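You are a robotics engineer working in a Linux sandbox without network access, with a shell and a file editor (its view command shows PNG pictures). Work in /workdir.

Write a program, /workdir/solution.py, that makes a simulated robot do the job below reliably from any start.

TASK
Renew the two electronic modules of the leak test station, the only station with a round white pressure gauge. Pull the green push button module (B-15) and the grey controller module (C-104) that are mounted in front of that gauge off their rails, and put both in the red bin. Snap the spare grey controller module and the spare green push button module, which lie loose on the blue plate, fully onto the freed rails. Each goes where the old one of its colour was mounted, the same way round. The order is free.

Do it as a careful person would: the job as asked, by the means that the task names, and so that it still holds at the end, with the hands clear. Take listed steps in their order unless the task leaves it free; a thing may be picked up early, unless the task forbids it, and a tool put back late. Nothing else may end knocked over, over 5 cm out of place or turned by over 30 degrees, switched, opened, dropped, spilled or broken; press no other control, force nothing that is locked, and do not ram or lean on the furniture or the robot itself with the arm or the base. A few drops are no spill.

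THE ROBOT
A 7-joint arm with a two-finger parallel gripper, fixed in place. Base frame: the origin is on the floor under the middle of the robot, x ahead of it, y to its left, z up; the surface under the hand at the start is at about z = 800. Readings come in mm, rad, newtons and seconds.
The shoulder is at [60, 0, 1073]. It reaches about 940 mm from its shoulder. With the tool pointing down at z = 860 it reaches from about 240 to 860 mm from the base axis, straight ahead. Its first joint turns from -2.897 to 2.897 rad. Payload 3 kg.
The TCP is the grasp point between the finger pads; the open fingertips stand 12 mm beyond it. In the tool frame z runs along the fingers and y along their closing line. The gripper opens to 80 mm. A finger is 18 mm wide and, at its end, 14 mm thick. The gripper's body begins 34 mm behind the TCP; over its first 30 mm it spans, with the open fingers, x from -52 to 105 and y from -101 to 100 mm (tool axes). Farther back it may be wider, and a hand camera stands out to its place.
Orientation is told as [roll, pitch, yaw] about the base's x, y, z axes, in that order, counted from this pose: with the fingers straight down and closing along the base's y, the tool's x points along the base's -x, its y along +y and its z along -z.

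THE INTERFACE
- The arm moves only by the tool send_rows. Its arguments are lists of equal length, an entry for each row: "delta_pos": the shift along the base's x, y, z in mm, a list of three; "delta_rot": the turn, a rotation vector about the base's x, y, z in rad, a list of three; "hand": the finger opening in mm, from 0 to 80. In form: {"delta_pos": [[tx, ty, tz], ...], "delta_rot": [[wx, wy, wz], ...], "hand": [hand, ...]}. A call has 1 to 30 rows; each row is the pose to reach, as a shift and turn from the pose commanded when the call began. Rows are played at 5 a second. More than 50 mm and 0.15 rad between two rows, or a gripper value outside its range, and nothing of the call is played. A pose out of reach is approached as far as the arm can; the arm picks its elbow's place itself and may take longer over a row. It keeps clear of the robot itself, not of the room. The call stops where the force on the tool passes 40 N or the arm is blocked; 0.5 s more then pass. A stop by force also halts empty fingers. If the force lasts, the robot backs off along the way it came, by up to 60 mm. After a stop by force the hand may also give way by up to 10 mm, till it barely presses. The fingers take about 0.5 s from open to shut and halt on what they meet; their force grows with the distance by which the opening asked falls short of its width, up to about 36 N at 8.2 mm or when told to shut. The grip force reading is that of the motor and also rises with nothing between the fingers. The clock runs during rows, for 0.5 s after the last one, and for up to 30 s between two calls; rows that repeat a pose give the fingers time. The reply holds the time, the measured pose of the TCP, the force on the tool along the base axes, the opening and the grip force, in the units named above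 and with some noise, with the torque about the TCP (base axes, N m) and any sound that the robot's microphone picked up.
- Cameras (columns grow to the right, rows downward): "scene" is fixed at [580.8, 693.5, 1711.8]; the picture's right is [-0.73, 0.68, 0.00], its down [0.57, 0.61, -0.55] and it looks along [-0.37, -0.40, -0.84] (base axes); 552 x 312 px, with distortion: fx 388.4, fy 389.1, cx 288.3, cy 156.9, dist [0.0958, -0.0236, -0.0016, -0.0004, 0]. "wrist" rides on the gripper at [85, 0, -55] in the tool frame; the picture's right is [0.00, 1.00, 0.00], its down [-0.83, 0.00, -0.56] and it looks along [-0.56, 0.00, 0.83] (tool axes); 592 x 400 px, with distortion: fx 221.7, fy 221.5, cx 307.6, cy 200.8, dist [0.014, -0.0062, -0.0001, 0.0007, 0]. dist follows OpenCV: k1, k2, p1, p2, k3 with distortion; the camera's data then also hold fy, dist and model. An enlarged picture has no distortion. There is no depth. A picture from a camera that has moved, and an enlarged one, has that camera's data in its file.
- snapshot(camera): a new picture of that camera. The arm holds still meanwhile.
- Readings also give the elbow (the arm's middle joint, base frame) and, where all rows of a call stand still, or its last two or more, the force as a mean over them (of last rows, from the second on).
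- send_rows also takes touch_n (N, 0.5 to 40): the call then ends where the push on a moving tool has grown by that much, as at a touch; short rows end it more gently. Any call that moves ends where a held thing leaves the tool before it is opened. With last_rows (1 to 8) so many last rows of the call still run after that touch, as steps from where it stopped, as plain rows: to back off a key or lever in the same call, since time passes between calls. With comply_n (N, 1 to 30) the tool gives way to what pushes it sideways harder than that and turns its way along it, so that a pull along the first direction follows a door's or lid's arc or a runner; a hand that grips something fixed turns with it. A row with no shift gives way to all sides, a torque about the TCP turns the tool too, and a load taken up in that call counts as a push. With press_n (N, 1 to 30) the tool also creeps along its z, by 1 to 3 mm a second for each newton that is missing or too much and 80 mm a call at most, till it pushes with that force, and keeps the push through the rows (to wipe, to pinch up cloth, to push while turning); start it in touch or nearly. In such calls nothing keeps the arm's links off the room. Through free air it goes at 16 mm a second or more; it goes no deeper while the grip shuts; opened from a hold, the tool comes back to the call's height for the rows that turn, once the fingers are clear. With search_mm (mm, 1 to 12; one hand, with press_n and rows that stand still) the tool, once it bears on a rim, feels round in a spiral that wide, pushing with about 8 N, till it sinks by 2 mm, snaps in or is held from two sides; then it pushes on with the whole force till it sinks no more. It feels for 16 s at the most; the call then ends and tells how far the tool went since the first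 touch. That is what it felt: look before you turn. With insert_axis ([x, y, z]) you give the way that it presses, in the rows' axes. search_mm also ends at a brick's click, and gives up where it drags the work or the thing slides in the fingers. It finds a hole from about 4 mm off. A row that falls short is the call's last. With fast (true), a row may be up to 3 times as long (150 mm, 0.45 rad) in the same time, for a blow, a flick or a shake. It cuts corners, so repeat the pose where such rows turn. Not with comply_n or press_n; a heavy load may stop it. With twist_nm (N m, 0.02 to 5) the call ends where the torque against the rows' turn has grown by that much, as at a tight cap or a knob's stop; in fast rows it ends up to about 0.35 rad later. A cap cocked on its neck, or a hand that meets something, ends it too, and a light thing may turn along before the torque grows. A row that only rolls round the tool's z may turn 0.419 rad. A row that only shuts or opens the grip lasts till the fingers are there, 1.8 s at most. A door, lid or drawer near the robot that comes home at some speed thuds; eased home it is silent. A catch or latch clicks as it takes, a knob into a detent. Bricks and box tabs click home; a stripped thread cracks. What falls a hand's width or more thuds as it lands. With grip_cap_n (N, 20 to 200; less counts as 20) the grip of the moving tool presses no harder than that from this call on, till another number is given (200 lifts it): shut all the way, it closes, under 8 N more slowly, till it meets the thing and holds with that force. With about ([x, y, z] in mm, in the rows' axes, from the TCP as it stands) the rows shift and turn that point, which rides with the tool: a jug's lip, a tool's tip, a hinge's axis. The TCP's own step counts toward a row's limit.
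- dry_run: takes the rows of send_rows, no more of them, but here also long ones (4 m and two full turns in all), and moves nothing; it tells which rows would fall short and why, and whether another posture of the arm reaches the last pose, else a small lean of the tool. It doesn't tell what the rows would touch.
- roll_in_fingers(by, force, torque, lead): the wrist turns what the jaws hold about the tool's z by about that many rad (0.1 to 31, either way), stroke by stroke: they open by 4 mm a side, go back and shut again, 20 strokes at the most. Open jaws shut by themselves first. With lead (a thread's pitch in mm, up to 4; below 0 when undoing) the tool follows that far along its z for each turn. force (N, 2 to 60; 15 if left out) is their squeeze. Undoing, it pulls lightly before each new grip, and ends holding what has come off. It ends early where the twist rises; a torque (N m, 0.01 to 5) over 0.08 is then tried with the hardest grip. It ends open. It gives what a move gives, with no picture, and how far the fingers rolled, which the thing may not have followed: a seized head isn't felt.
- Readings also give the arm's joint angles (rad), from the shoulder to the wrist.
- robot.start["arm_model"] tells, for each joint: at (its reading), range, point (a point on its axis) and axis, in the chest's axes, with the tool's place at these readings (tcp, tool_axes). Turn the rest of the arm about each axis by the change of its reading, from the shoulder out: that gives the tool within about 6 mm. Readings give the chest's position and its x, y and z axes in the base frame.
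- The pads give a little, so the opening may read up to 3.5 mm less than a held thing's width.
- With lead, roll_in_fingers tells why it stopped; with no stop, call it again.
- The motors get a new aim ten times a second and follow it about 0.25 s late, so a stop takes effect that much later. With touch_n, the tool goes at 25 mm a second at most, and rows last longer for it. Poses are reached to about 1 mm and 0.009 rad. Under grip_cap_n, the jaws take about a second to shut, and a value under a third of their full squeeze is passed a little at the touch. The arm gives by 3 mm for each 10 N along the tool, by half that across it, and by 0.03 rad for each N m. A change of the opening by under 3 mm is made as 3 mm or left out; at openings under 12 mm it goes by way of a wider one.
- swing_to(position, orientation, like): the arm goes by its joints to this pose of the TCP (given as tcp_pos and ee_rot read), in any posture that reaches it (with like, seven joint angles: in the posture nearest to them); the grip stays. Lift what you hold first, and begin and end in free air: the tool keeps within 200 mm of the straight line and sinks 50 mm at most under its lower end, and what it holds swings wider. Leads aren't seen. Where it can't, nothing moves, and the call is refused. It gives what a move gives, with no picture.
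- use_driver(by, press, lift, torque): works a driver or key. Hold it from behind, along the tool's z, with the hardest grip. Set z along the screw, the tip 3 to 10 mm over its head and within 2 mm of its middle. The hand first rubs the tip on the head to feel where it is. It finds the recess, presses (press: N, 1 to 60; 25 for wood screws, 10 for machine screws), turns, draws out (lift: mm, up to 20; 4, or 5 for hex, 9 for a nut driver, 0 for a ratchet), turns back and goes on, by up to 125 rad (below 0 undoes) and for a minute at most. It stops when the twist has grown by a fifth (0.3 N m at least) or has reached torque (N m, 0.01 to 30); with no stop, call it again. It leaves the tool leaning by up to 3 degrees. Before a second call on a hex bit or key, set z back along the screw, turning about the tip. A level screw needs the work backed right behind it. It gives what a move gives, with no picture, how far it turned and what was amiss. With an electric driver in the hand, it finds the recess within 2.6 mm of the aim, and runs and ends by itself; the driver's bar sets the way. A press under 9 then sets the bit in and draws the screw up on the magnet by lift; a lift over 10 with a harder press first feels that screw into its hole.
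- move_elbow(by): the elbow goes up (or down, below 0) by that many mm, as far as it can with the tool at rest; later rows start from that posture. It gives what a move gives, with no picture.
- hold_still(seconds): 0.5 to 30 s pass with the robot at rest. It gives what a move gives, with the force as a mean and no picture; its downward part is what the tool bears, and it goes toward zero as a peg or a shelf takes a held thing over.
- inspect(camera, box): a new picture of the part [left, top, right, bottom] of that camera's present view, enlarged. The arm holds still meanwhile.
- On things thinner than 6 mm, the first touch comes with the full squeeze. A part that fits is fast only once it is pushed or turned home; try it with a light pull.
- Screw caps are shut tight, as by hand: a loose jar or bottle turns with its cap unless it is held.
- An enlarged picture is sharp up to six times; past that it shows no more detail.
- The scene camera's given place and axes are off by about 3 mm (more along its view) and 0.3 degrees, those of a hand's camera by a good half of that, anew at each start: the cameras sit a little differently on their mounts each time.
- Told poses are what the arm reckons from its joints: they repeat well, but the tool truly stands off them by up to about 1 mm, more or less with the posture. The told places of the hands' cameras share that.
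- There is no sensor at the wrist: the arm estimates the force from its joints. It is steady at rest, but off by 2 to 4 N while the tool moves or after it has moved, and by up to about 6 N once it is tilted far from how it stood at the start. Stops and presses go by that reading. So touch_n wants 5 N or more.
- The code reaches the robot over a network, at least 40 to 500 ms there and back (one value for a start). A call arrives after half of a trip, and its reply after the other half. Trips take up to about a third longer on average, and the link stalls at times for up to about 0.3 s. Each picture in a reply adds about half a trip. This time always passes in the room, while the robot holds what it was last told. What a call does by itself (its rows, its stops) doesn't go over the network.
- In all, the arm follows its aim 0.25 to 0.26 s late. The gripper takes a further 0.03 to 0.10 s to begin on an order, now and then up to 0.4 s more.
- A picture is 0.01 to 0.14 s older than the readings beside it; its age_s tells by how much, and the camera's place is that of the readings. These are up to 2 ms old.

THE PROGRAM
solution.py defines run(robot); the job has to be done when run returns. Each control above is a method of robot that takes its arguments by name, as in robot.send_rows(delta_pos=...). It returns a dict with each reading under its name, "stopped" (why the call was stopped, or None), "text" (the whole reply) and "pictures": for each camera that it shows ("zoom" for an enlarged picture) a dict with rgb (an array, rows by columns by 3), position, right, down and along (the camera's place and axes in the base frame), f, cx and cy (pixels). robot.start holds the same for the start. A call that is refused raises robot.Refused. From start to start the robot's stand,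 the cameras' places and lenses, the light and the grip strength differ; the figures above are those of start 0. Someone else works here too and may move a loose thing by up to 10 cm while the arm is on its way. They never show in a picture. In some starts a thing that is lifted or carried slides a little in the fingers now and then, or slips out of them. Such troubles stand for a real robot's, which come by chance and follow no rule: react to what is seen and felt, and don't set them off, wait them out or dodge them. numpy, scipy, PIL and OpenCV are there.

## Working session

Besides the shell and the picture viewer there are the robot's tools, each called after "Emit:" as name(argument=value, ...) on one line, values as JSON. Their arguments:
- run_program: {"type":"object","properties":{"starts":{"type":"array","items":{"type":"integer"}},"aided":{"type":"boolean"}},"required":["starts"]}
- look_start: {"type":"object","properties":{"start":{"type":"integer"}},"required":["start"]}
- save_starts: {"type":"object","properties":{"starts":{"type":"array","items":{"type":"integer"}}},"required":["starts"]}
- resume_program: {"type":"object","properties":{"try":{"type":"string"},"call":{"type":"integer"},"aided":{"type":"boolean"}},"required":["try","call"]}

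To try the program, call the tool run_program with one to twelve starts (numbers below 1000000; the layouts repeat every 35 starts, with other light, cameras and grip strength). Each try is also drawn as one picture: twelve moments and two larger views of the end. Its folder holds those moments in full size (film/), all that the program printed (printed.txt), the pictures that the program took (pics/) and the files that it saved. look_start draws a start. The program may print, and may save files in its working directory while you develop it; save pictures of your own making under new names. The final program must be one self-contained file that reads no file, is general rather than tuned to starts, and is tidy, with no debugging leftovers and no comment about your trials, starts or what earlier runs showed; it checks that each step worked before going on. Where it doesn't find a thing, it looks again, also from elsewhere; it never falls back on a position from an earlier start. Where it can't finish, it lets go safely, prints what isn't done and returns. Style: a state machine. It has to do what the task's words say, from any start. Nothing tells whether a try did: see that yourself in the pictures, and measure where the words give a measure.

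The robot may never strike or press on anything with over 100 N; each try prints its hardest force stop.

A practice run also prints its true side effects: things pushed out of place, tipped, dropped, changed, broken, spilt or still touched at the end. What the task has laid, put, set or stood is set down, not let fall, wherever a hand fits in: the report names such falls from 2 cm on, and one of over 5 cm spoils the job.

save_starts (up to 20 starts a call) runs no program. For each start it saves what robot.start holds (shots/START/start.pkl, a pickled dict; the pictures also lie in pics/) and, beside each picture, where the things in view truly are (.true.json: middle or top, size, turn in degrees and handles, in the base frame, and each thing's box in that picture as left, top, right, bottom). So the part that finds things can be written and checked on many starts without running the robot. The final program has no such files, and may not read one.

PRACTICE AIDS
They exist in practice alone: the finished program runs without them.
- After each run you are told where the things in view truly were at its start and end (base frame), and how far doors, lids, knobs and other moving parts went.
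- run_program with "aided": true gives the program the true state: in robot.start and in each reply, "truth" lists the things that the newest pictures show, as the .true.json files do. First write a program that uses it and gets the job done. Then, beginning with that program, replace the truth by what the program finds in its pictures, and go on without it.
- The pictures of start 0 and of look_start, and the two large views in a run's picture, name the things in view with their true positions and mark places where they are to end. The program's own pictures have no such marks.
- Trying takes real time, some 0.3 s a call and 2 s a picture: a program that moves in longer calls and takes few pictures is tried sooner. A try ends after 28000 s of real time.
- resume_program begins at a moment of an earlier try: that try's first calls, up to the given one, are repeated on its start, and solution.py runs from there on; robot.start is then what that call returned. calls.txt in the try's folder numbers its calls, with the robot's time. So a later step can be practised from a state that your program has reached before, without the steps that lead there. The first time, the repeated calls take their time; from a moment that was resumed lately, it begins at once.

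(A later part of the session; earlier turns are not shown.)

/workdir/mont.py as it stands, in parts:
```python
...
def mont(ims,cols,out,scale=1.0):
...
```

View /workdir/tmp/a.png

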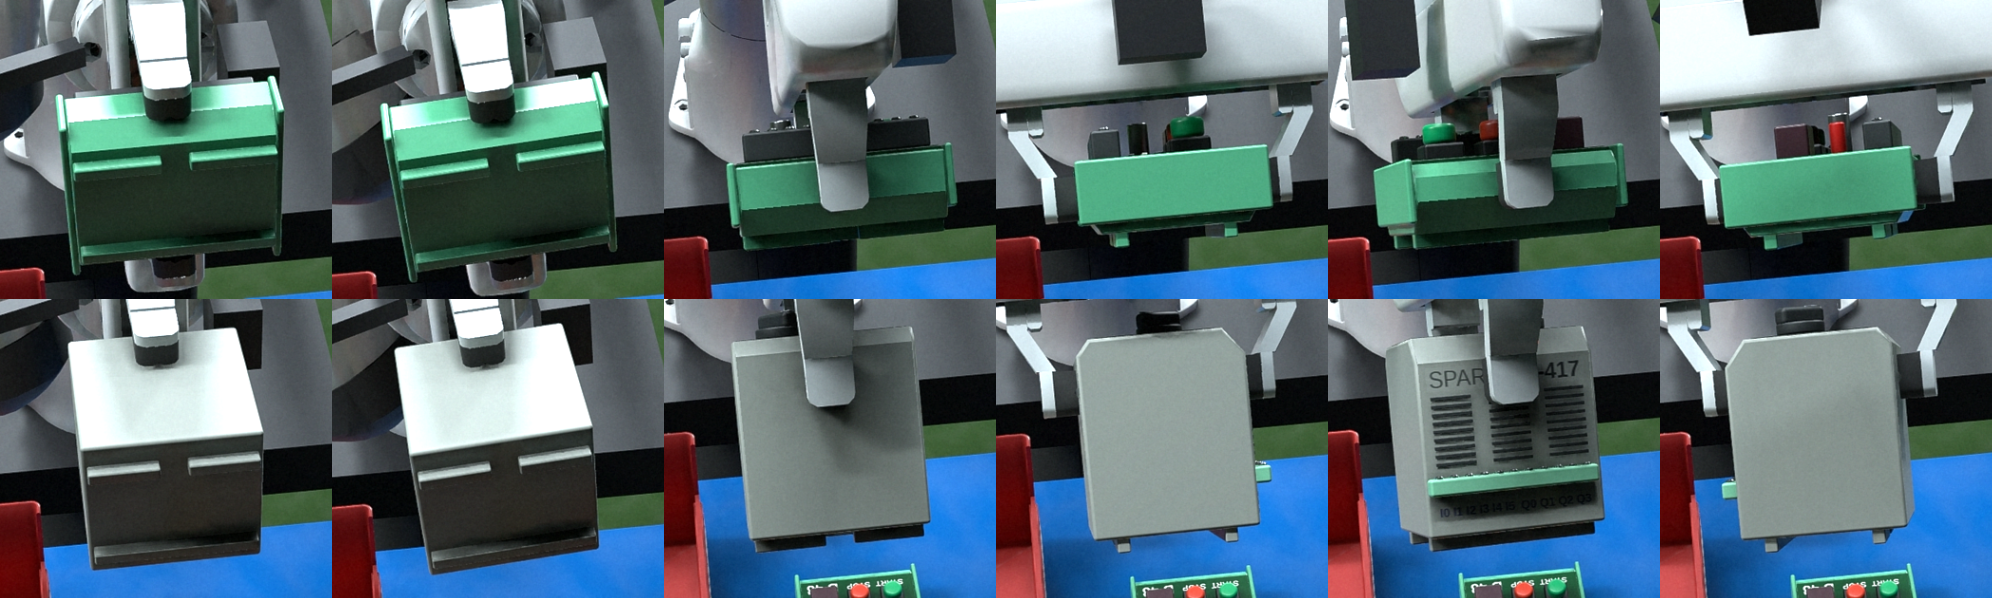

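```bash
cd /workdir && ls && cat xlib.py && cat aided_v1.py
```

```text
__pycache__
aided_v1.py
mont.py
pics
runs
shots
solution.py
start0
tmp
xlib.py
import numpy as np, cv2, pickle, os
from scipy.spatial.transform import Rotation as Rot
R0=np.diag([-1.,1.,-1.])
def rot_of(r): return Rot.from_euler('xyz',r['ee_rot']).as_matrix()@R0
def tool(yaw,pitch=0.,roll=0.):
    return Rot.from_euler('z',yaw).as_matrix()@Rot.from_euler('y',pitch).as_matrix()@Rot.from_euler('x',roll).as_matrix()@R0
class Arm:
    def __init__(s,robot):
        s.robot=robot; s.r=robot.start; s.hand=80. if s.r['gripper_width']>78 else 0.; s.n=0
    @property
    def p(s): return np.array(s.r['tcp_pos'],float)
    @property
    def R(s): return rot_of(s.r)
    def show(s,tag=''):
        r=s.r; print(tag,'t',r['time_s'],'p',r['tcp_pos'],'rot',r['ee_rot'],'F',r['wrist_force'],'T',r['torque'],'w',r['gripper_width'],'gf',r['gripper_force'],'stop',r['stopped'])
    def move(s,p,R=None,step=40.,hand=None,hold=0,**kw):
        if hand is not None: s.hand=hand
        d=np.array(p,float)-s.p
        w=np.zeros(3) if R is None else Rot.from_matrix(R@s.R.T).as_rotvec()
        n=int(max(1,np.ceil(np.linalg.norm(d)/step),np.ceil(np.linalg.norm(w)/0.14)))
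        while n+hold>30:
            k=25
            s.r=s.robot.send_rows(delta_pos=[(d*(i+1)/n).tolist() for i in range(k)],delta_rot=[(w*(i+1)/n).tolist() for i in range(k)],hand=[s.hand]*k,**kw)
            if s.r['stopped']: return s.r
            d=d*(n-k)/n; w=w*(n-k)/n; n-=k
        f=[(i+1)/n for i in range(n)]+[1.]*hold
        s.r=s.robot.send_rows(delta_pos=[(d*x).tolist() for x in f],delta_rot=[(w*x).tolist() for x in f],hand=[s.hand]*len(f),**kw)
        return s.r
    def grip(s,h,n=4,**kw):
        s.hand=h
        s.r=s.robot.send_rows(delta_pos=[[0,0,0]]*n,delta_rot=[[0,0,0]]*n,hand=[h]*n,**kw); return s.r
    def save(s,r,name):
        pickle.dump({k:v for k,v in r.items()},open(name+'.pkl','wb'))
        for c,p in r['pictures'].items(): cv2.imwrite(f'{name}_{c}.png',p['rgb'][:,:,::-1])
def proj(p,X):
    X=np.atleast_2d(np.array(X,float))-p['position']
    z=X@p['along']; x=X@p['right']/z; y=X@p['down']/z
    if 'dist' in p:
        k1,k2,p1,p2,k3=p['dist']; r2=x*x+y*y; g=1+k1*r2+k2*r2*r2+k3*r2**3
        x,y=x*g+2*p1*x*y+p2*(r2+2*x*x), y*g+p1*(r2+2*y*y)+2*p2*x*y
    return np.c_[p['cx']+p['f']*x,p['cy']+p.get('fy',p['f'])*y]
def zoom_at(robot,cam,X,half,base=None):
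    base=base or robot.snapshot(camera=cam)['pictures'][cam]
    u,v=proj(base,X)[0]; d=(np.array(X)-base['position'])@base['along']; h=half*base['f']/d
    H,W=base['rgb'].shape[:2]; w=h*W/H
    return robot.inspect(camera=cam,box=[int(max(0,u-w)),int(max(0,v-h)),int(min(W,u+w)),int(min(H,v+h))])
def look_pose(target,cam_pos,yaw=None,right=None):
    al=np.array(target,float)-cam_pos; al/=np.linalg.norm(al)
    y=np.array(right,float); y-=al*(y@al); y/=np.linalg.norm(y)
    dn=np.cross(al,y)
    x=-0.5618*al-0.8272*dn; z=0.8272*al-0.5618*dn
    R=np.c_[x,y,z]
    return np.array(cam_pos)-R@[85,0,-55],R
def ray(p,uv):
    uv=np.array(uv,float)
    if 'dist' in p:
        K=np.array([[p['f'],0,p['cx']],[0,p['fy'],p['cy']],[0,0,1]]); x,y=cv2.undistortPoints(uv.reshape(1,1,2),K,np.array(p['dist'])).ravel()
    else: x,y=(uv[0]-p['cx'])/p['f'],(uv[1]-p['cy'])/p['f']
    d=p['along']+x*p['right']+y*p['down']; return d/np.linalg.norm(d)
def tri(*obs):
    A=np.zeros((3,3)); b=np.zeros(3)
    for p,uv in obs:
        d=ray(p,uv); M=np.eye(3)-np.outer(d,d); A+=M; b+=M@p['position']
    X=np.linalg.solve(A,b)
    return X.round(1),[round(float(np.linalg.norm(proj(p,X)[0]-uv)),1) for p,uv in obs]
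def onz(p,uv,z):
    d=ray(p,uv); return (p['position']+d*(z-p['position'][2])/d[2]).round(1)
def pic(path,c='zoom'): return pickle.load(open(path,'rb'))['pictures'][c]
def tr(r,names=('module',),near=None):
    for t in r.get('truth',[]):
        if any(n in t['name'] for n in names) and (near is None or np.linalg.norm(np.array(t['centre'][:2])-near[:2])<60): print('   ',t['name'],t['centre'],t.get('yaw'),t.get('tilt'),t.get('foot_top_z'))
def extra(r):
    L=[l for l in r['text'].split('\n') if not l.startswith(('chest','elbow','joint','time_s','tcp_pos','ee_rot','wrist_force','torque','gripper','mean force'))]
    if L: print('      >>',L)
import sys; sys.path.insert(0,'/workdir')
from xlib import *
UP=np.array([0,0,1.])
def Rz(a): return Rot.from_euler('z',a).as_matrix()
def run(robot):
    a=Arm(robot); cnt=[0]
    def shot(tag,X=None,half=60):
        r=robot.snapshot(camera='wrist'); r['pose']=(a.p,a.R,a.r['gripper_width']); cnt[0]+=1
        pickle.dump(r,open(f'{cnt[0]:02d}_{tag}.pkl','wb'))
        if X is not None:
            z=zoom_at(robot,'wrist',X,half,r['pictures']['wrist']); z['pose']=r['pose']; z['truth']=r['truth']; pickle.dump(z,open(f'{cnt[0]:02d}_{tag}_z.pkl','wb'))
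        return r['truth']
    def find(T,name,near,rad=150):
        c=[t for t in T if t['name']==name and np.linalg.norm(np.array(t['centre'])-near)<rad]
        return min(c,key=lambda t:np.linalg.norm(np.array(t['centre'])-near)) if c else None
    def mv(p,R=None,**kw):
        a.move(p,R,**kw)
        s=[l for l in a.r['text'].split('\n') if l.startswith('heard')]
        if (a.r['stopped'] and 'as was asked' not in a.r['stopped']) or s: print('   !',np.round(p),a.r['time_s'],a.r['tcp_pos'],a.r['gripper_width'],a.r['stopped'],s)
    def turn(p,yaw0,yaw1):
        p0=a.p; n=int(np.ceil(abs(yaw1-yaw0)/2.0))
        for i in range(max(n,1)): f=(i+1)/max(n,1); mv(p0+(p-p0)*f,tool(yaw0+(yaw1-yaw0)*f))
    b=[t for t in robot.start['truth'] if t['name']=='reject bin'][0]
    th=np.radians(b['yaw'])-np.pi; th=(th+np.pi)%(2*np.pi)-np.pi
    B=np.array(b['centre'][:2]+[0.]); Q=Rz(th)
    W=lambda x,y,z: B+Q@[x-425,y+180,z]
    mv([a.p[0],a.p[1],1220]); mv(W(480,60,1220),tool(th),hold=1); T=shot('survey',W(750,100,950),220)
    names={'B':'push button module','C':'controller module'}
    cur=th
    for k,old,spare,off,gz in (('B',W(692,108,901),W(450,40,825),np.array([0,-8.,-1]),24),('C',W(667,200,917),W(447,180,841),np.array([2.5,0,25.]),66)):
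        nm=names[k]; g=old+Q@off; R=tool(th+np.pi/2)
        turn(g*[1,1,0]+UP*1080,cur,th+np.pi/2); mv(g+UP*90,R,hold=2); shot(k+'_old_hover',old,60)
        mv(g+UP*25,R,hold=1); mv(g,R,step=5,touch_n=7); a.grip(0,5); a.show(k+' grip'); shot(k+'_old_held',old,65)
        seat=a.p; Rs=a.R
        mv(g+UP*14,R,step=2); mv(g+UP*75,R,step=20); a.show('lifted')
        mv(g+UP*75+Q@[-200,0,0],R); T=shot(k+'_carry'); tr({'truth':T},near=a.p); a.show('carried')
        b=find(T,'reject bin',W(425,-180,862)) or b
        Bb=np.array(b['centre'][:2]+[0.]); tb=(np.radians(b['yaw']))%(2*np.pi)-np.pi; Qb=Rz(tb); print('bin',b['centre'],b['yaw'])
        if k=='B': P=Bb+Qb@[-17,40,0]; Rb=tool(tb,pitch=np.radians(22)); zt=845
        else: P=Bb+Qb@[-5,-40,0]; Rb=tool(tb,roll=np.radians(-15)); zt=876
        mv(P+UP*(945+gz+15),Rb,hold=1); T=shot(k+'_overbin'); tr({'truth':T},('module','bin'),near=a.p)
        mv(P+UP*(zt+25),Rb,step=15,hold=1); mv(P+UP*(zt-12),Rb,step=4,touch_n=6); a.show('bin touch')
        T=shot(k+'_inbin'); tr({'truth':T},near=a.p)
        a.grip(80,4); extra(a.r); mv(P+UP*(zt+30),Rb,step=8); mv(P+UP*1000,Rb); mv(P+UP*1060,tool(tb)); T=shot(k+'_binned'); tr({'truth':T},('module','bin'),near=a.p)
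        for it in range(4):
            s=find(T,nm,spare,130)
            if s is None: s={'centre':spare,'yaw':np.degrees(th)-90}
            spare=np.array(s['centre']); ys=np.radians(s['yaw'])+np.pi/2; gs=spare+Rz(ys)@off; Rg=tool(ys+np.pi/2)
            mv(gs*[1,1,0]+UP*max(gs[2]+90,970),Rg,hold=2); T=shot(k+'_spare_hover',spare,60)
            s=find(T,nm,spare,130); print('spare',s and (s['centre'],s['yaw']))
            if s and np.linalg.norm(s['centre']-spare)<2: break
        mv(gs+UP*25,Rg,hold=1); T=shot(k+'_spare_low'); tr({'truth':T},near=a.p); mv(gs,Rg,step=5,touch_n=7); a.grip(0,5); a.show('spare grip')
        mv(gs+UP*30,Rg,step=10); shot(k+'_spare_held',spare+UP*30,65); mv(gs*[1,1,0]+UP*(g[2]+75),Rg,step=20)
        mv(g+UP*75+Q@[-200,0,0],R); mv(g+UP*75,R); mv(seat+UP*12,Rs,step=15,hold=1);mv(seat+UP*9,Rs,hold=1); T=shot(k+'_mount',old+UP*9,65); tr({'truth':T},near=a.p); a.show('over rail')
        if a.r['gripper_width']<50: print('LOST'); a.grip(80); mv(g+UP*150,R); return
        done=False
        for du,dv in [(0,0),(1,0),(-1,0),(0,1),(0,-1),(1,1),(-1,1),(1,-1),(-1,-1),(2,0),(-2,0),(3,0),(-3,0),(4,0),(-4,0)]:
            o=Q@[dv,du,0]*1.2
            mv(seat+o+UP*9,Rs,hold=1); mv(seat+o+UP*7.5,Rs,hold=1); mv(seat+o-UP*4,Rs,step=2,touch_n=9); p1=Q.T@(a.p-seat)
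            mv(a.p-UP*11,step=1.5,hold=2); print('  peck',du,dv,p1.round(1),(Q.T@(a.p-seat)).round(1),a.r['wrist_force'])
            if a.p[2]-seat[2]<1.5: done=True; break
        mv(a.p,hold=1); a.grip(80,4); mv(g+UP*90,R,step=15); T=shot(k+'_done',old,60); tr({'truth':T},near=a.p); print(k,'done',done)
        mv(g*[1,1,0]+UP*1080,R); cur=th+np.pi/2
```

```bash
cd /workdir && ls runs && ls runs/011_start0 | head -80 && cat shots/2/pics/000_scene.true.json | head -c 5000
```

```text
002_start1
004_start2
005_start2
006_start2
007_start2
008_start2
009_start2
010_start2
011_start0
011_start1
011_start10
011_start11
011_start12
011_start3
011_start4
011_start5
011_start6
011_start7
011_start8
011_start9
012_start2
01_survey.pkl
01_survey_z.pkl
02_B_old_hover.pkl
02_B_old_hover_z.pkl
03_B_old_held.pkl
03_B_old_held_z.pkl
04_B_carry.pkl
05_B_overbin.pkl
06_B_inbin.pkl
07_B_binned.pkl
08_B_spare_hover.pkl
08_B_spare_hover_z.pkl
09_B_spare_low.pkl
10_B_spare_held.pkl
10_B_spare_held_z.pkl
11_B_mount.pkl
11_B_mount_z.pkl
12_B_done.pkl
12_B_done_z.pkl
13_C_old_hover.pkl
13_C_old_hover_z.pkl
14_C_old_held.pkl
14_C_old_held_z.pkl
15_C_carry.pkl
16_C_overbin.pkl
17_C_inbin.pkl
18_C_binned.pkl
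19_C_spare_hover.pkl
19_C_spare_hover_z.pkl
20_C_spare_low.pkl
21_C_spare_held.pkl
21_C_spare_held_z.pkl
22_C_mount.pkl
22_C_mount_z.pkl
23_C_done.pkl
23_C_done_z.pkl
calls.txt
film
film.png
pics
printed.txt
solution.py
{"time_s": 0.0, "things": [{"name": "push button module", "centre": [692.0, 108.0, 901.0], "size": [86.0, 73.0, 49.0], "yaw": -90.0, "tilt": 0, "foot_top_z": [876.0, 926.0], "box": [318, 247, 369, 292]}, {"name": "reject bin", "centre": [425.0, -180.0, 862.0], "size": [150.0, 235.0, 125.0], "yaw": 180.0, "tilt": 0, "foot_top_z": [800.0, 925.0], "handles": [[425.0, -66.0, 865.0]], "box": [138, 136, 252, 225]}, {"name": "leak test controller rail", "centre": [673.0, 200.0, 878.0], "size": [70.0, 41.0, 8.0], "yaw": -90.0, "tilt": 0, "foot_top_z": [874.0, 882.0], "box": [364, 251, 369, 268]}, {"name": "controller module", "centre": [667.0, 200.0, 917.0], "size": [70.0, 70.0, 82.0], "yaw": -90.0, "tilt": 0, "foot_top_z": [876.0, 958.0], "box": [363, 226, 413, 274]}, {"name": "spare run switch", "centre": [446.0, 165.0, 887.0], "handles": [[446.0, 165.0, 891.0]], "moves": "turns", "axis": [0.0, 0.0, -1.0], "pivot": [446.0, 165.0, 882.0], "now": 0.0, "shut_open": [0.0, 70.0], "box": [340, 165, 348, 173]}, {"name": "controller module", "centre": [447.0, 180.0, 841.0], "size": [70.0, 70.0, 82.0], "yaw": -90.0, "tilt": 0, "foot_top_z": [800.0, 881.0], "box": [331, 161, 367, 200]}, {"name": "spare start button", "centre": [441.0, 63.0, 843.0], "handles": [[441.0, 63.0, 847.0]], "moves": "slides", "axis": [0.0, 0.0, -1.0], "now": -0.0, "shut_open": [0.0, 3.0], "box": [299, 179, 304, 184]}, {"name": "spare stop button", "centre": [441.0, 40.0, 843.0], "handles": [[441.0, 40.0, 847.0]], "moves": "slides", "axis": [0.0, 0.0, -1.0], "now": -0.0, "shut_open": [0.0, 3.0],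 "box": [289, 180, 295, 185]}, {"name": "leak test data plug", "centre": [628.0, 248.0, 917.0], "size": [14.0, 14.0, 35.0], "yaw": -90.0, "tilt": 90, "foot_top_z": [910.0, 924.0], "box": [399, 220, 405, 227]}, {"name": "leak test run switch", "centre": [666.0, 185.0, 963.0], "handles": [[666.0, 185.0, 967.0]], "moves": "turns", "axis": [0.0, 0.0, -1.0], "pivot": [666.0, 185.0, 958.0], "now": 70.0, "shut_open": [0.0, 70.0], "box": [377, 233, 388, 244]}, {"name": "push button module", "centre": [450.0, 40.0, 825.0], "size": [86.0, 73.0, 49.0], "yaw": -90.0, "tilt": 0, "foot_top_z": [800.0, 849.0], "box": [274, 174, 312, 207]}, {"name": "leak test data cable", "centre": [589.0, 234.0, 847.0], "corners": [[645.0, 217.0, 805.0], [566.0, 244.0, 857.0], [567.0, 232.0, 822.0], [645.0, 217.0, 805.0]], "top_z": 917.0, "box": [381, 211, 402, 221]}, {"name": "leak test start button", "centre": [683.0, 131.0, 920.0], "handles": [[683.0, 131.0, 924.0]], "moves": "slides", "axis": [0.0, 0.0, -1.0], "now": -0.0, "shut_open": [0.0, 3.0], "box": [350, 255, 358, 263]}, {"name": "leak test stop button", "centre": [683.0, 108.0, 920.0], "handles": [[683.0, 108.0, 924.0]], "moves": "slides", "axis": [0.0, 0.0, -1.0], "now": -0.0, "shut_open": [0.0, 3.0], "box": [339, 257, 346, 264]}]}
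```

View /workdir/start0/pics/000_scene.png

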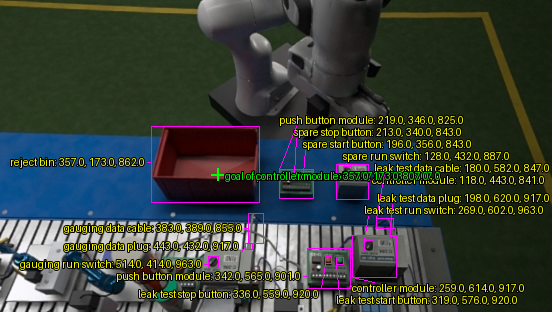

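```bash
cd /workdir && cat mont.py && python3 - <<'E'
import pickle,cv2,numpy as np
from mont import mont
ims=[]
for n in ['01_survey','02_B_old_hover_z','03_B_old_held_z','08_B_spare_hover_z','11_B_mount_z','13_C_old_hover_z','14_C_old_held_z','19_C_spare_hover_z','22_C_mount_z']:
    r=pickle.load(open(f'runs/011_start0/{n}.pkl','rb'))
    p=list(r['pictures'].values())[0]
    ims.append(p['rgb'][:,:,::-1].copy())
mont(ims,3,'tmp/a.png',1.0)
E
```

```text
import cv2,numpy as np,sys
def mont(ims,cols,out,scale=1.0):
    ims=[cv2.imread(i) if isinstance(i,str) else i for i in ims]
    if scale!=1: ims=[cv2.resize(i,None,fx=scale,fy=scale,interpolation=cv2.INTER_AREA if scale<1 else cv2.INTER_CUBIC) for i in ims]
    h=max(i.shape[0] for i in ims); w=max(i.shape[1] for i in ims)
    rows=(len(ims)+cols-1)//cols
    o=np.zeros((rows*h,cols*w,3),np.uint8)
    for k,i in enumerate(ims):
        if i.ndim==2: i=cv2.cvtColor(i,cv2.COLOR_GRAY2BGR)
        o[k//cols*h:k//cols*h+i.shape[0],k%cols*w:k%cols*w+i.shape[1]]=i
    cv2.imwrite(out,o)
if __name__=='__main__':
    mont(sys.argv[3:],int(sys.argv[1]),'/workdir/tmp/a.png',float(sys.argv[2]))
```

View /workdir/tmp/a.png

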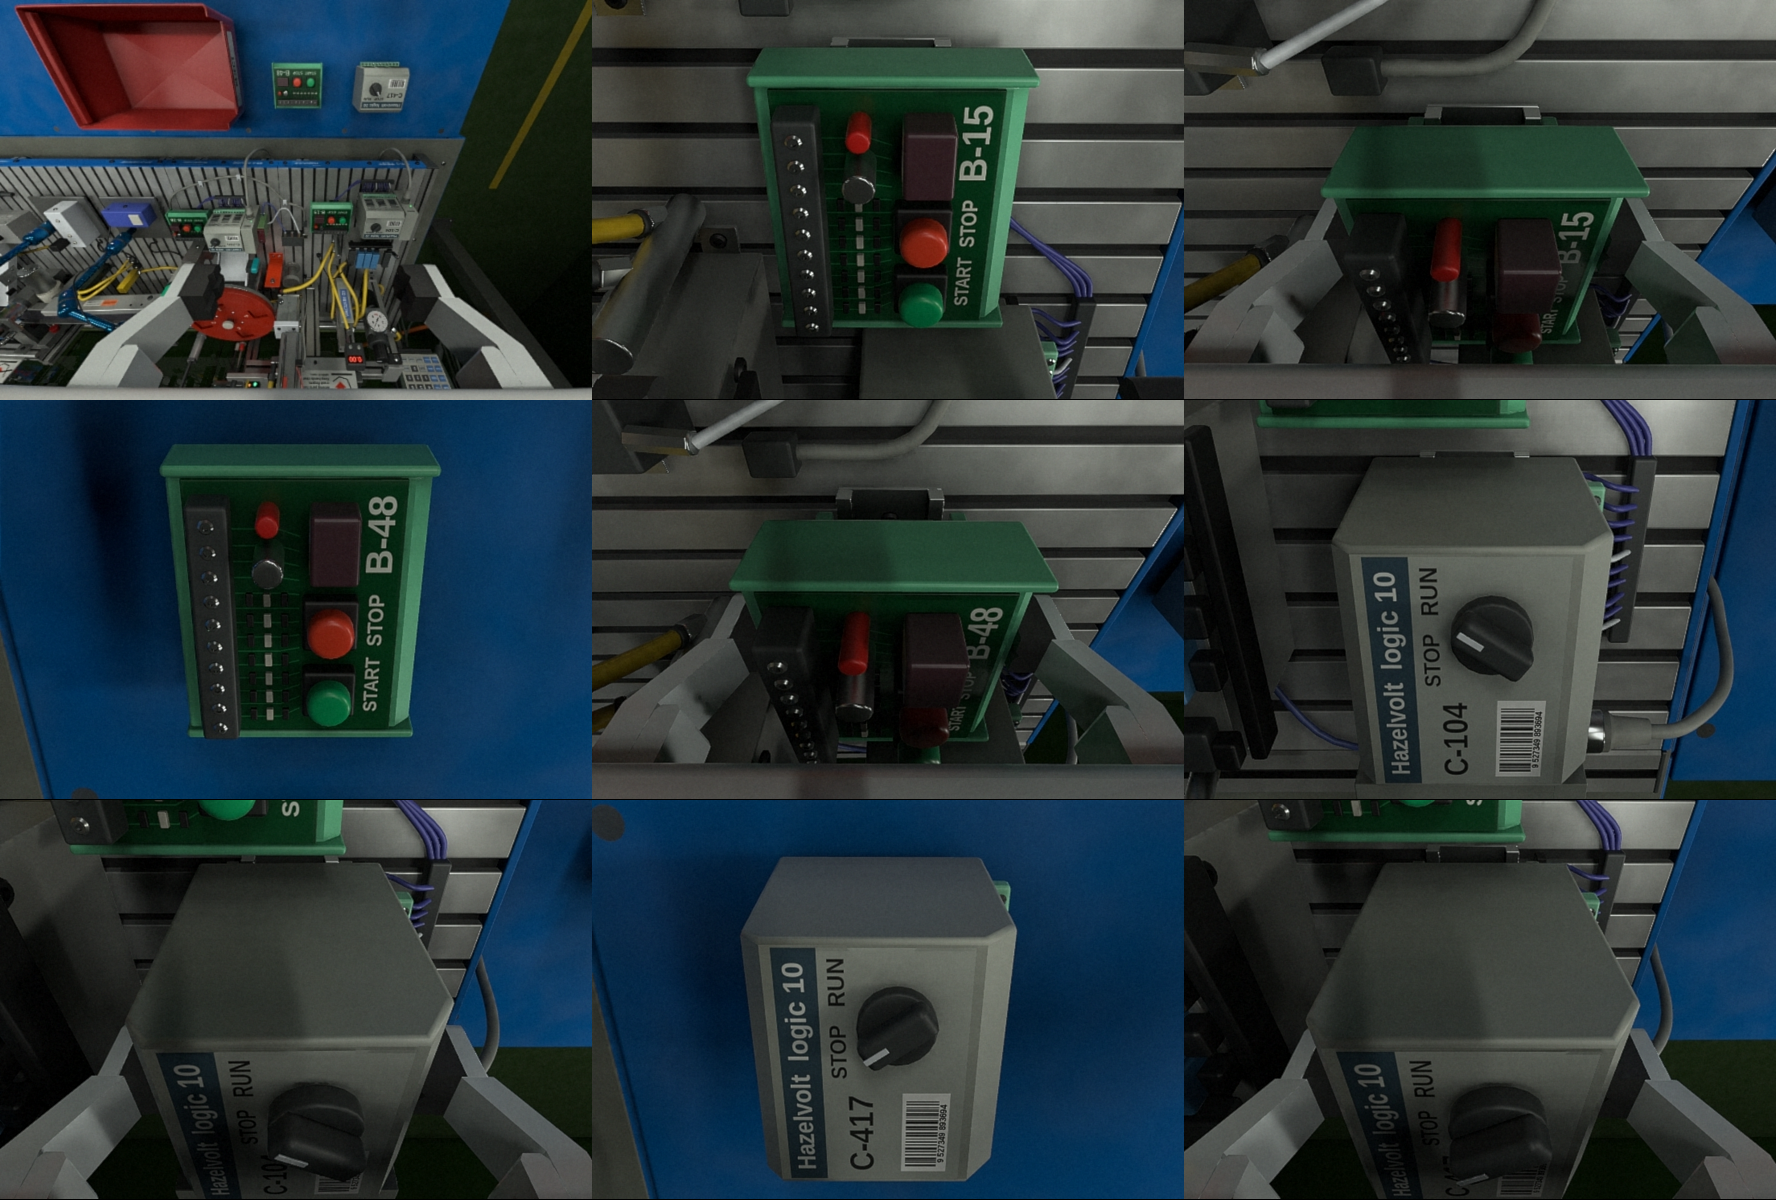

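```bash
cd /workdir && ls runs/012_start2 runs/005_start2 runs/009_start2 | tr '\n' ' ' && python3 mont.py 3 1.0 runs/012_start2/B{0,1,2,3,4,5}_zoom.png runs/012_start2/C{0,1,2,3,4,5}_zoom.png
```

```text
runs/005_start2: c0.pkl c0_zoom.png c1.pkl c1_zoom.png c2.pkl c2_zoom.png c3.pkl c3_zoom.png c4.pkl c4_zoom.png c5.pkl c5_zoom.png c6.pkl c6_zoom.png calls.txt film film.png h0.pkl h0_zoom.png h1.pkl h1_zoom.png pics printed.txt solution.py  runs/009_start2: c0.pkl c0_zoom.png c1.pkl c1_zoom.png c2.pkl c2_zoom.png c3.pkl c3_zoom.png c4.pkl c4_zoom.png c5.pkl c5_wrist.png calls.txt film film.png pics printed.txt solution.py  runs/012_start2: B0.pkl B0_zoom.png B1.pkl B1_zoom.png B2.pkl B2_zoom.png B3.pkl B3_zoom.png B4.pkl B4_zoom.png B5.pkl B5_zoom.png C0.pkl C0_zoom.png C1.pkl C1_zoom.png C2.pkl C2_zoom.png C3.pkl C3_zoom.png C4.pkl C4_zoom.png C5.pkl C5_zoom.png calls.txt film film.png pics printed.txt solution.py 
```

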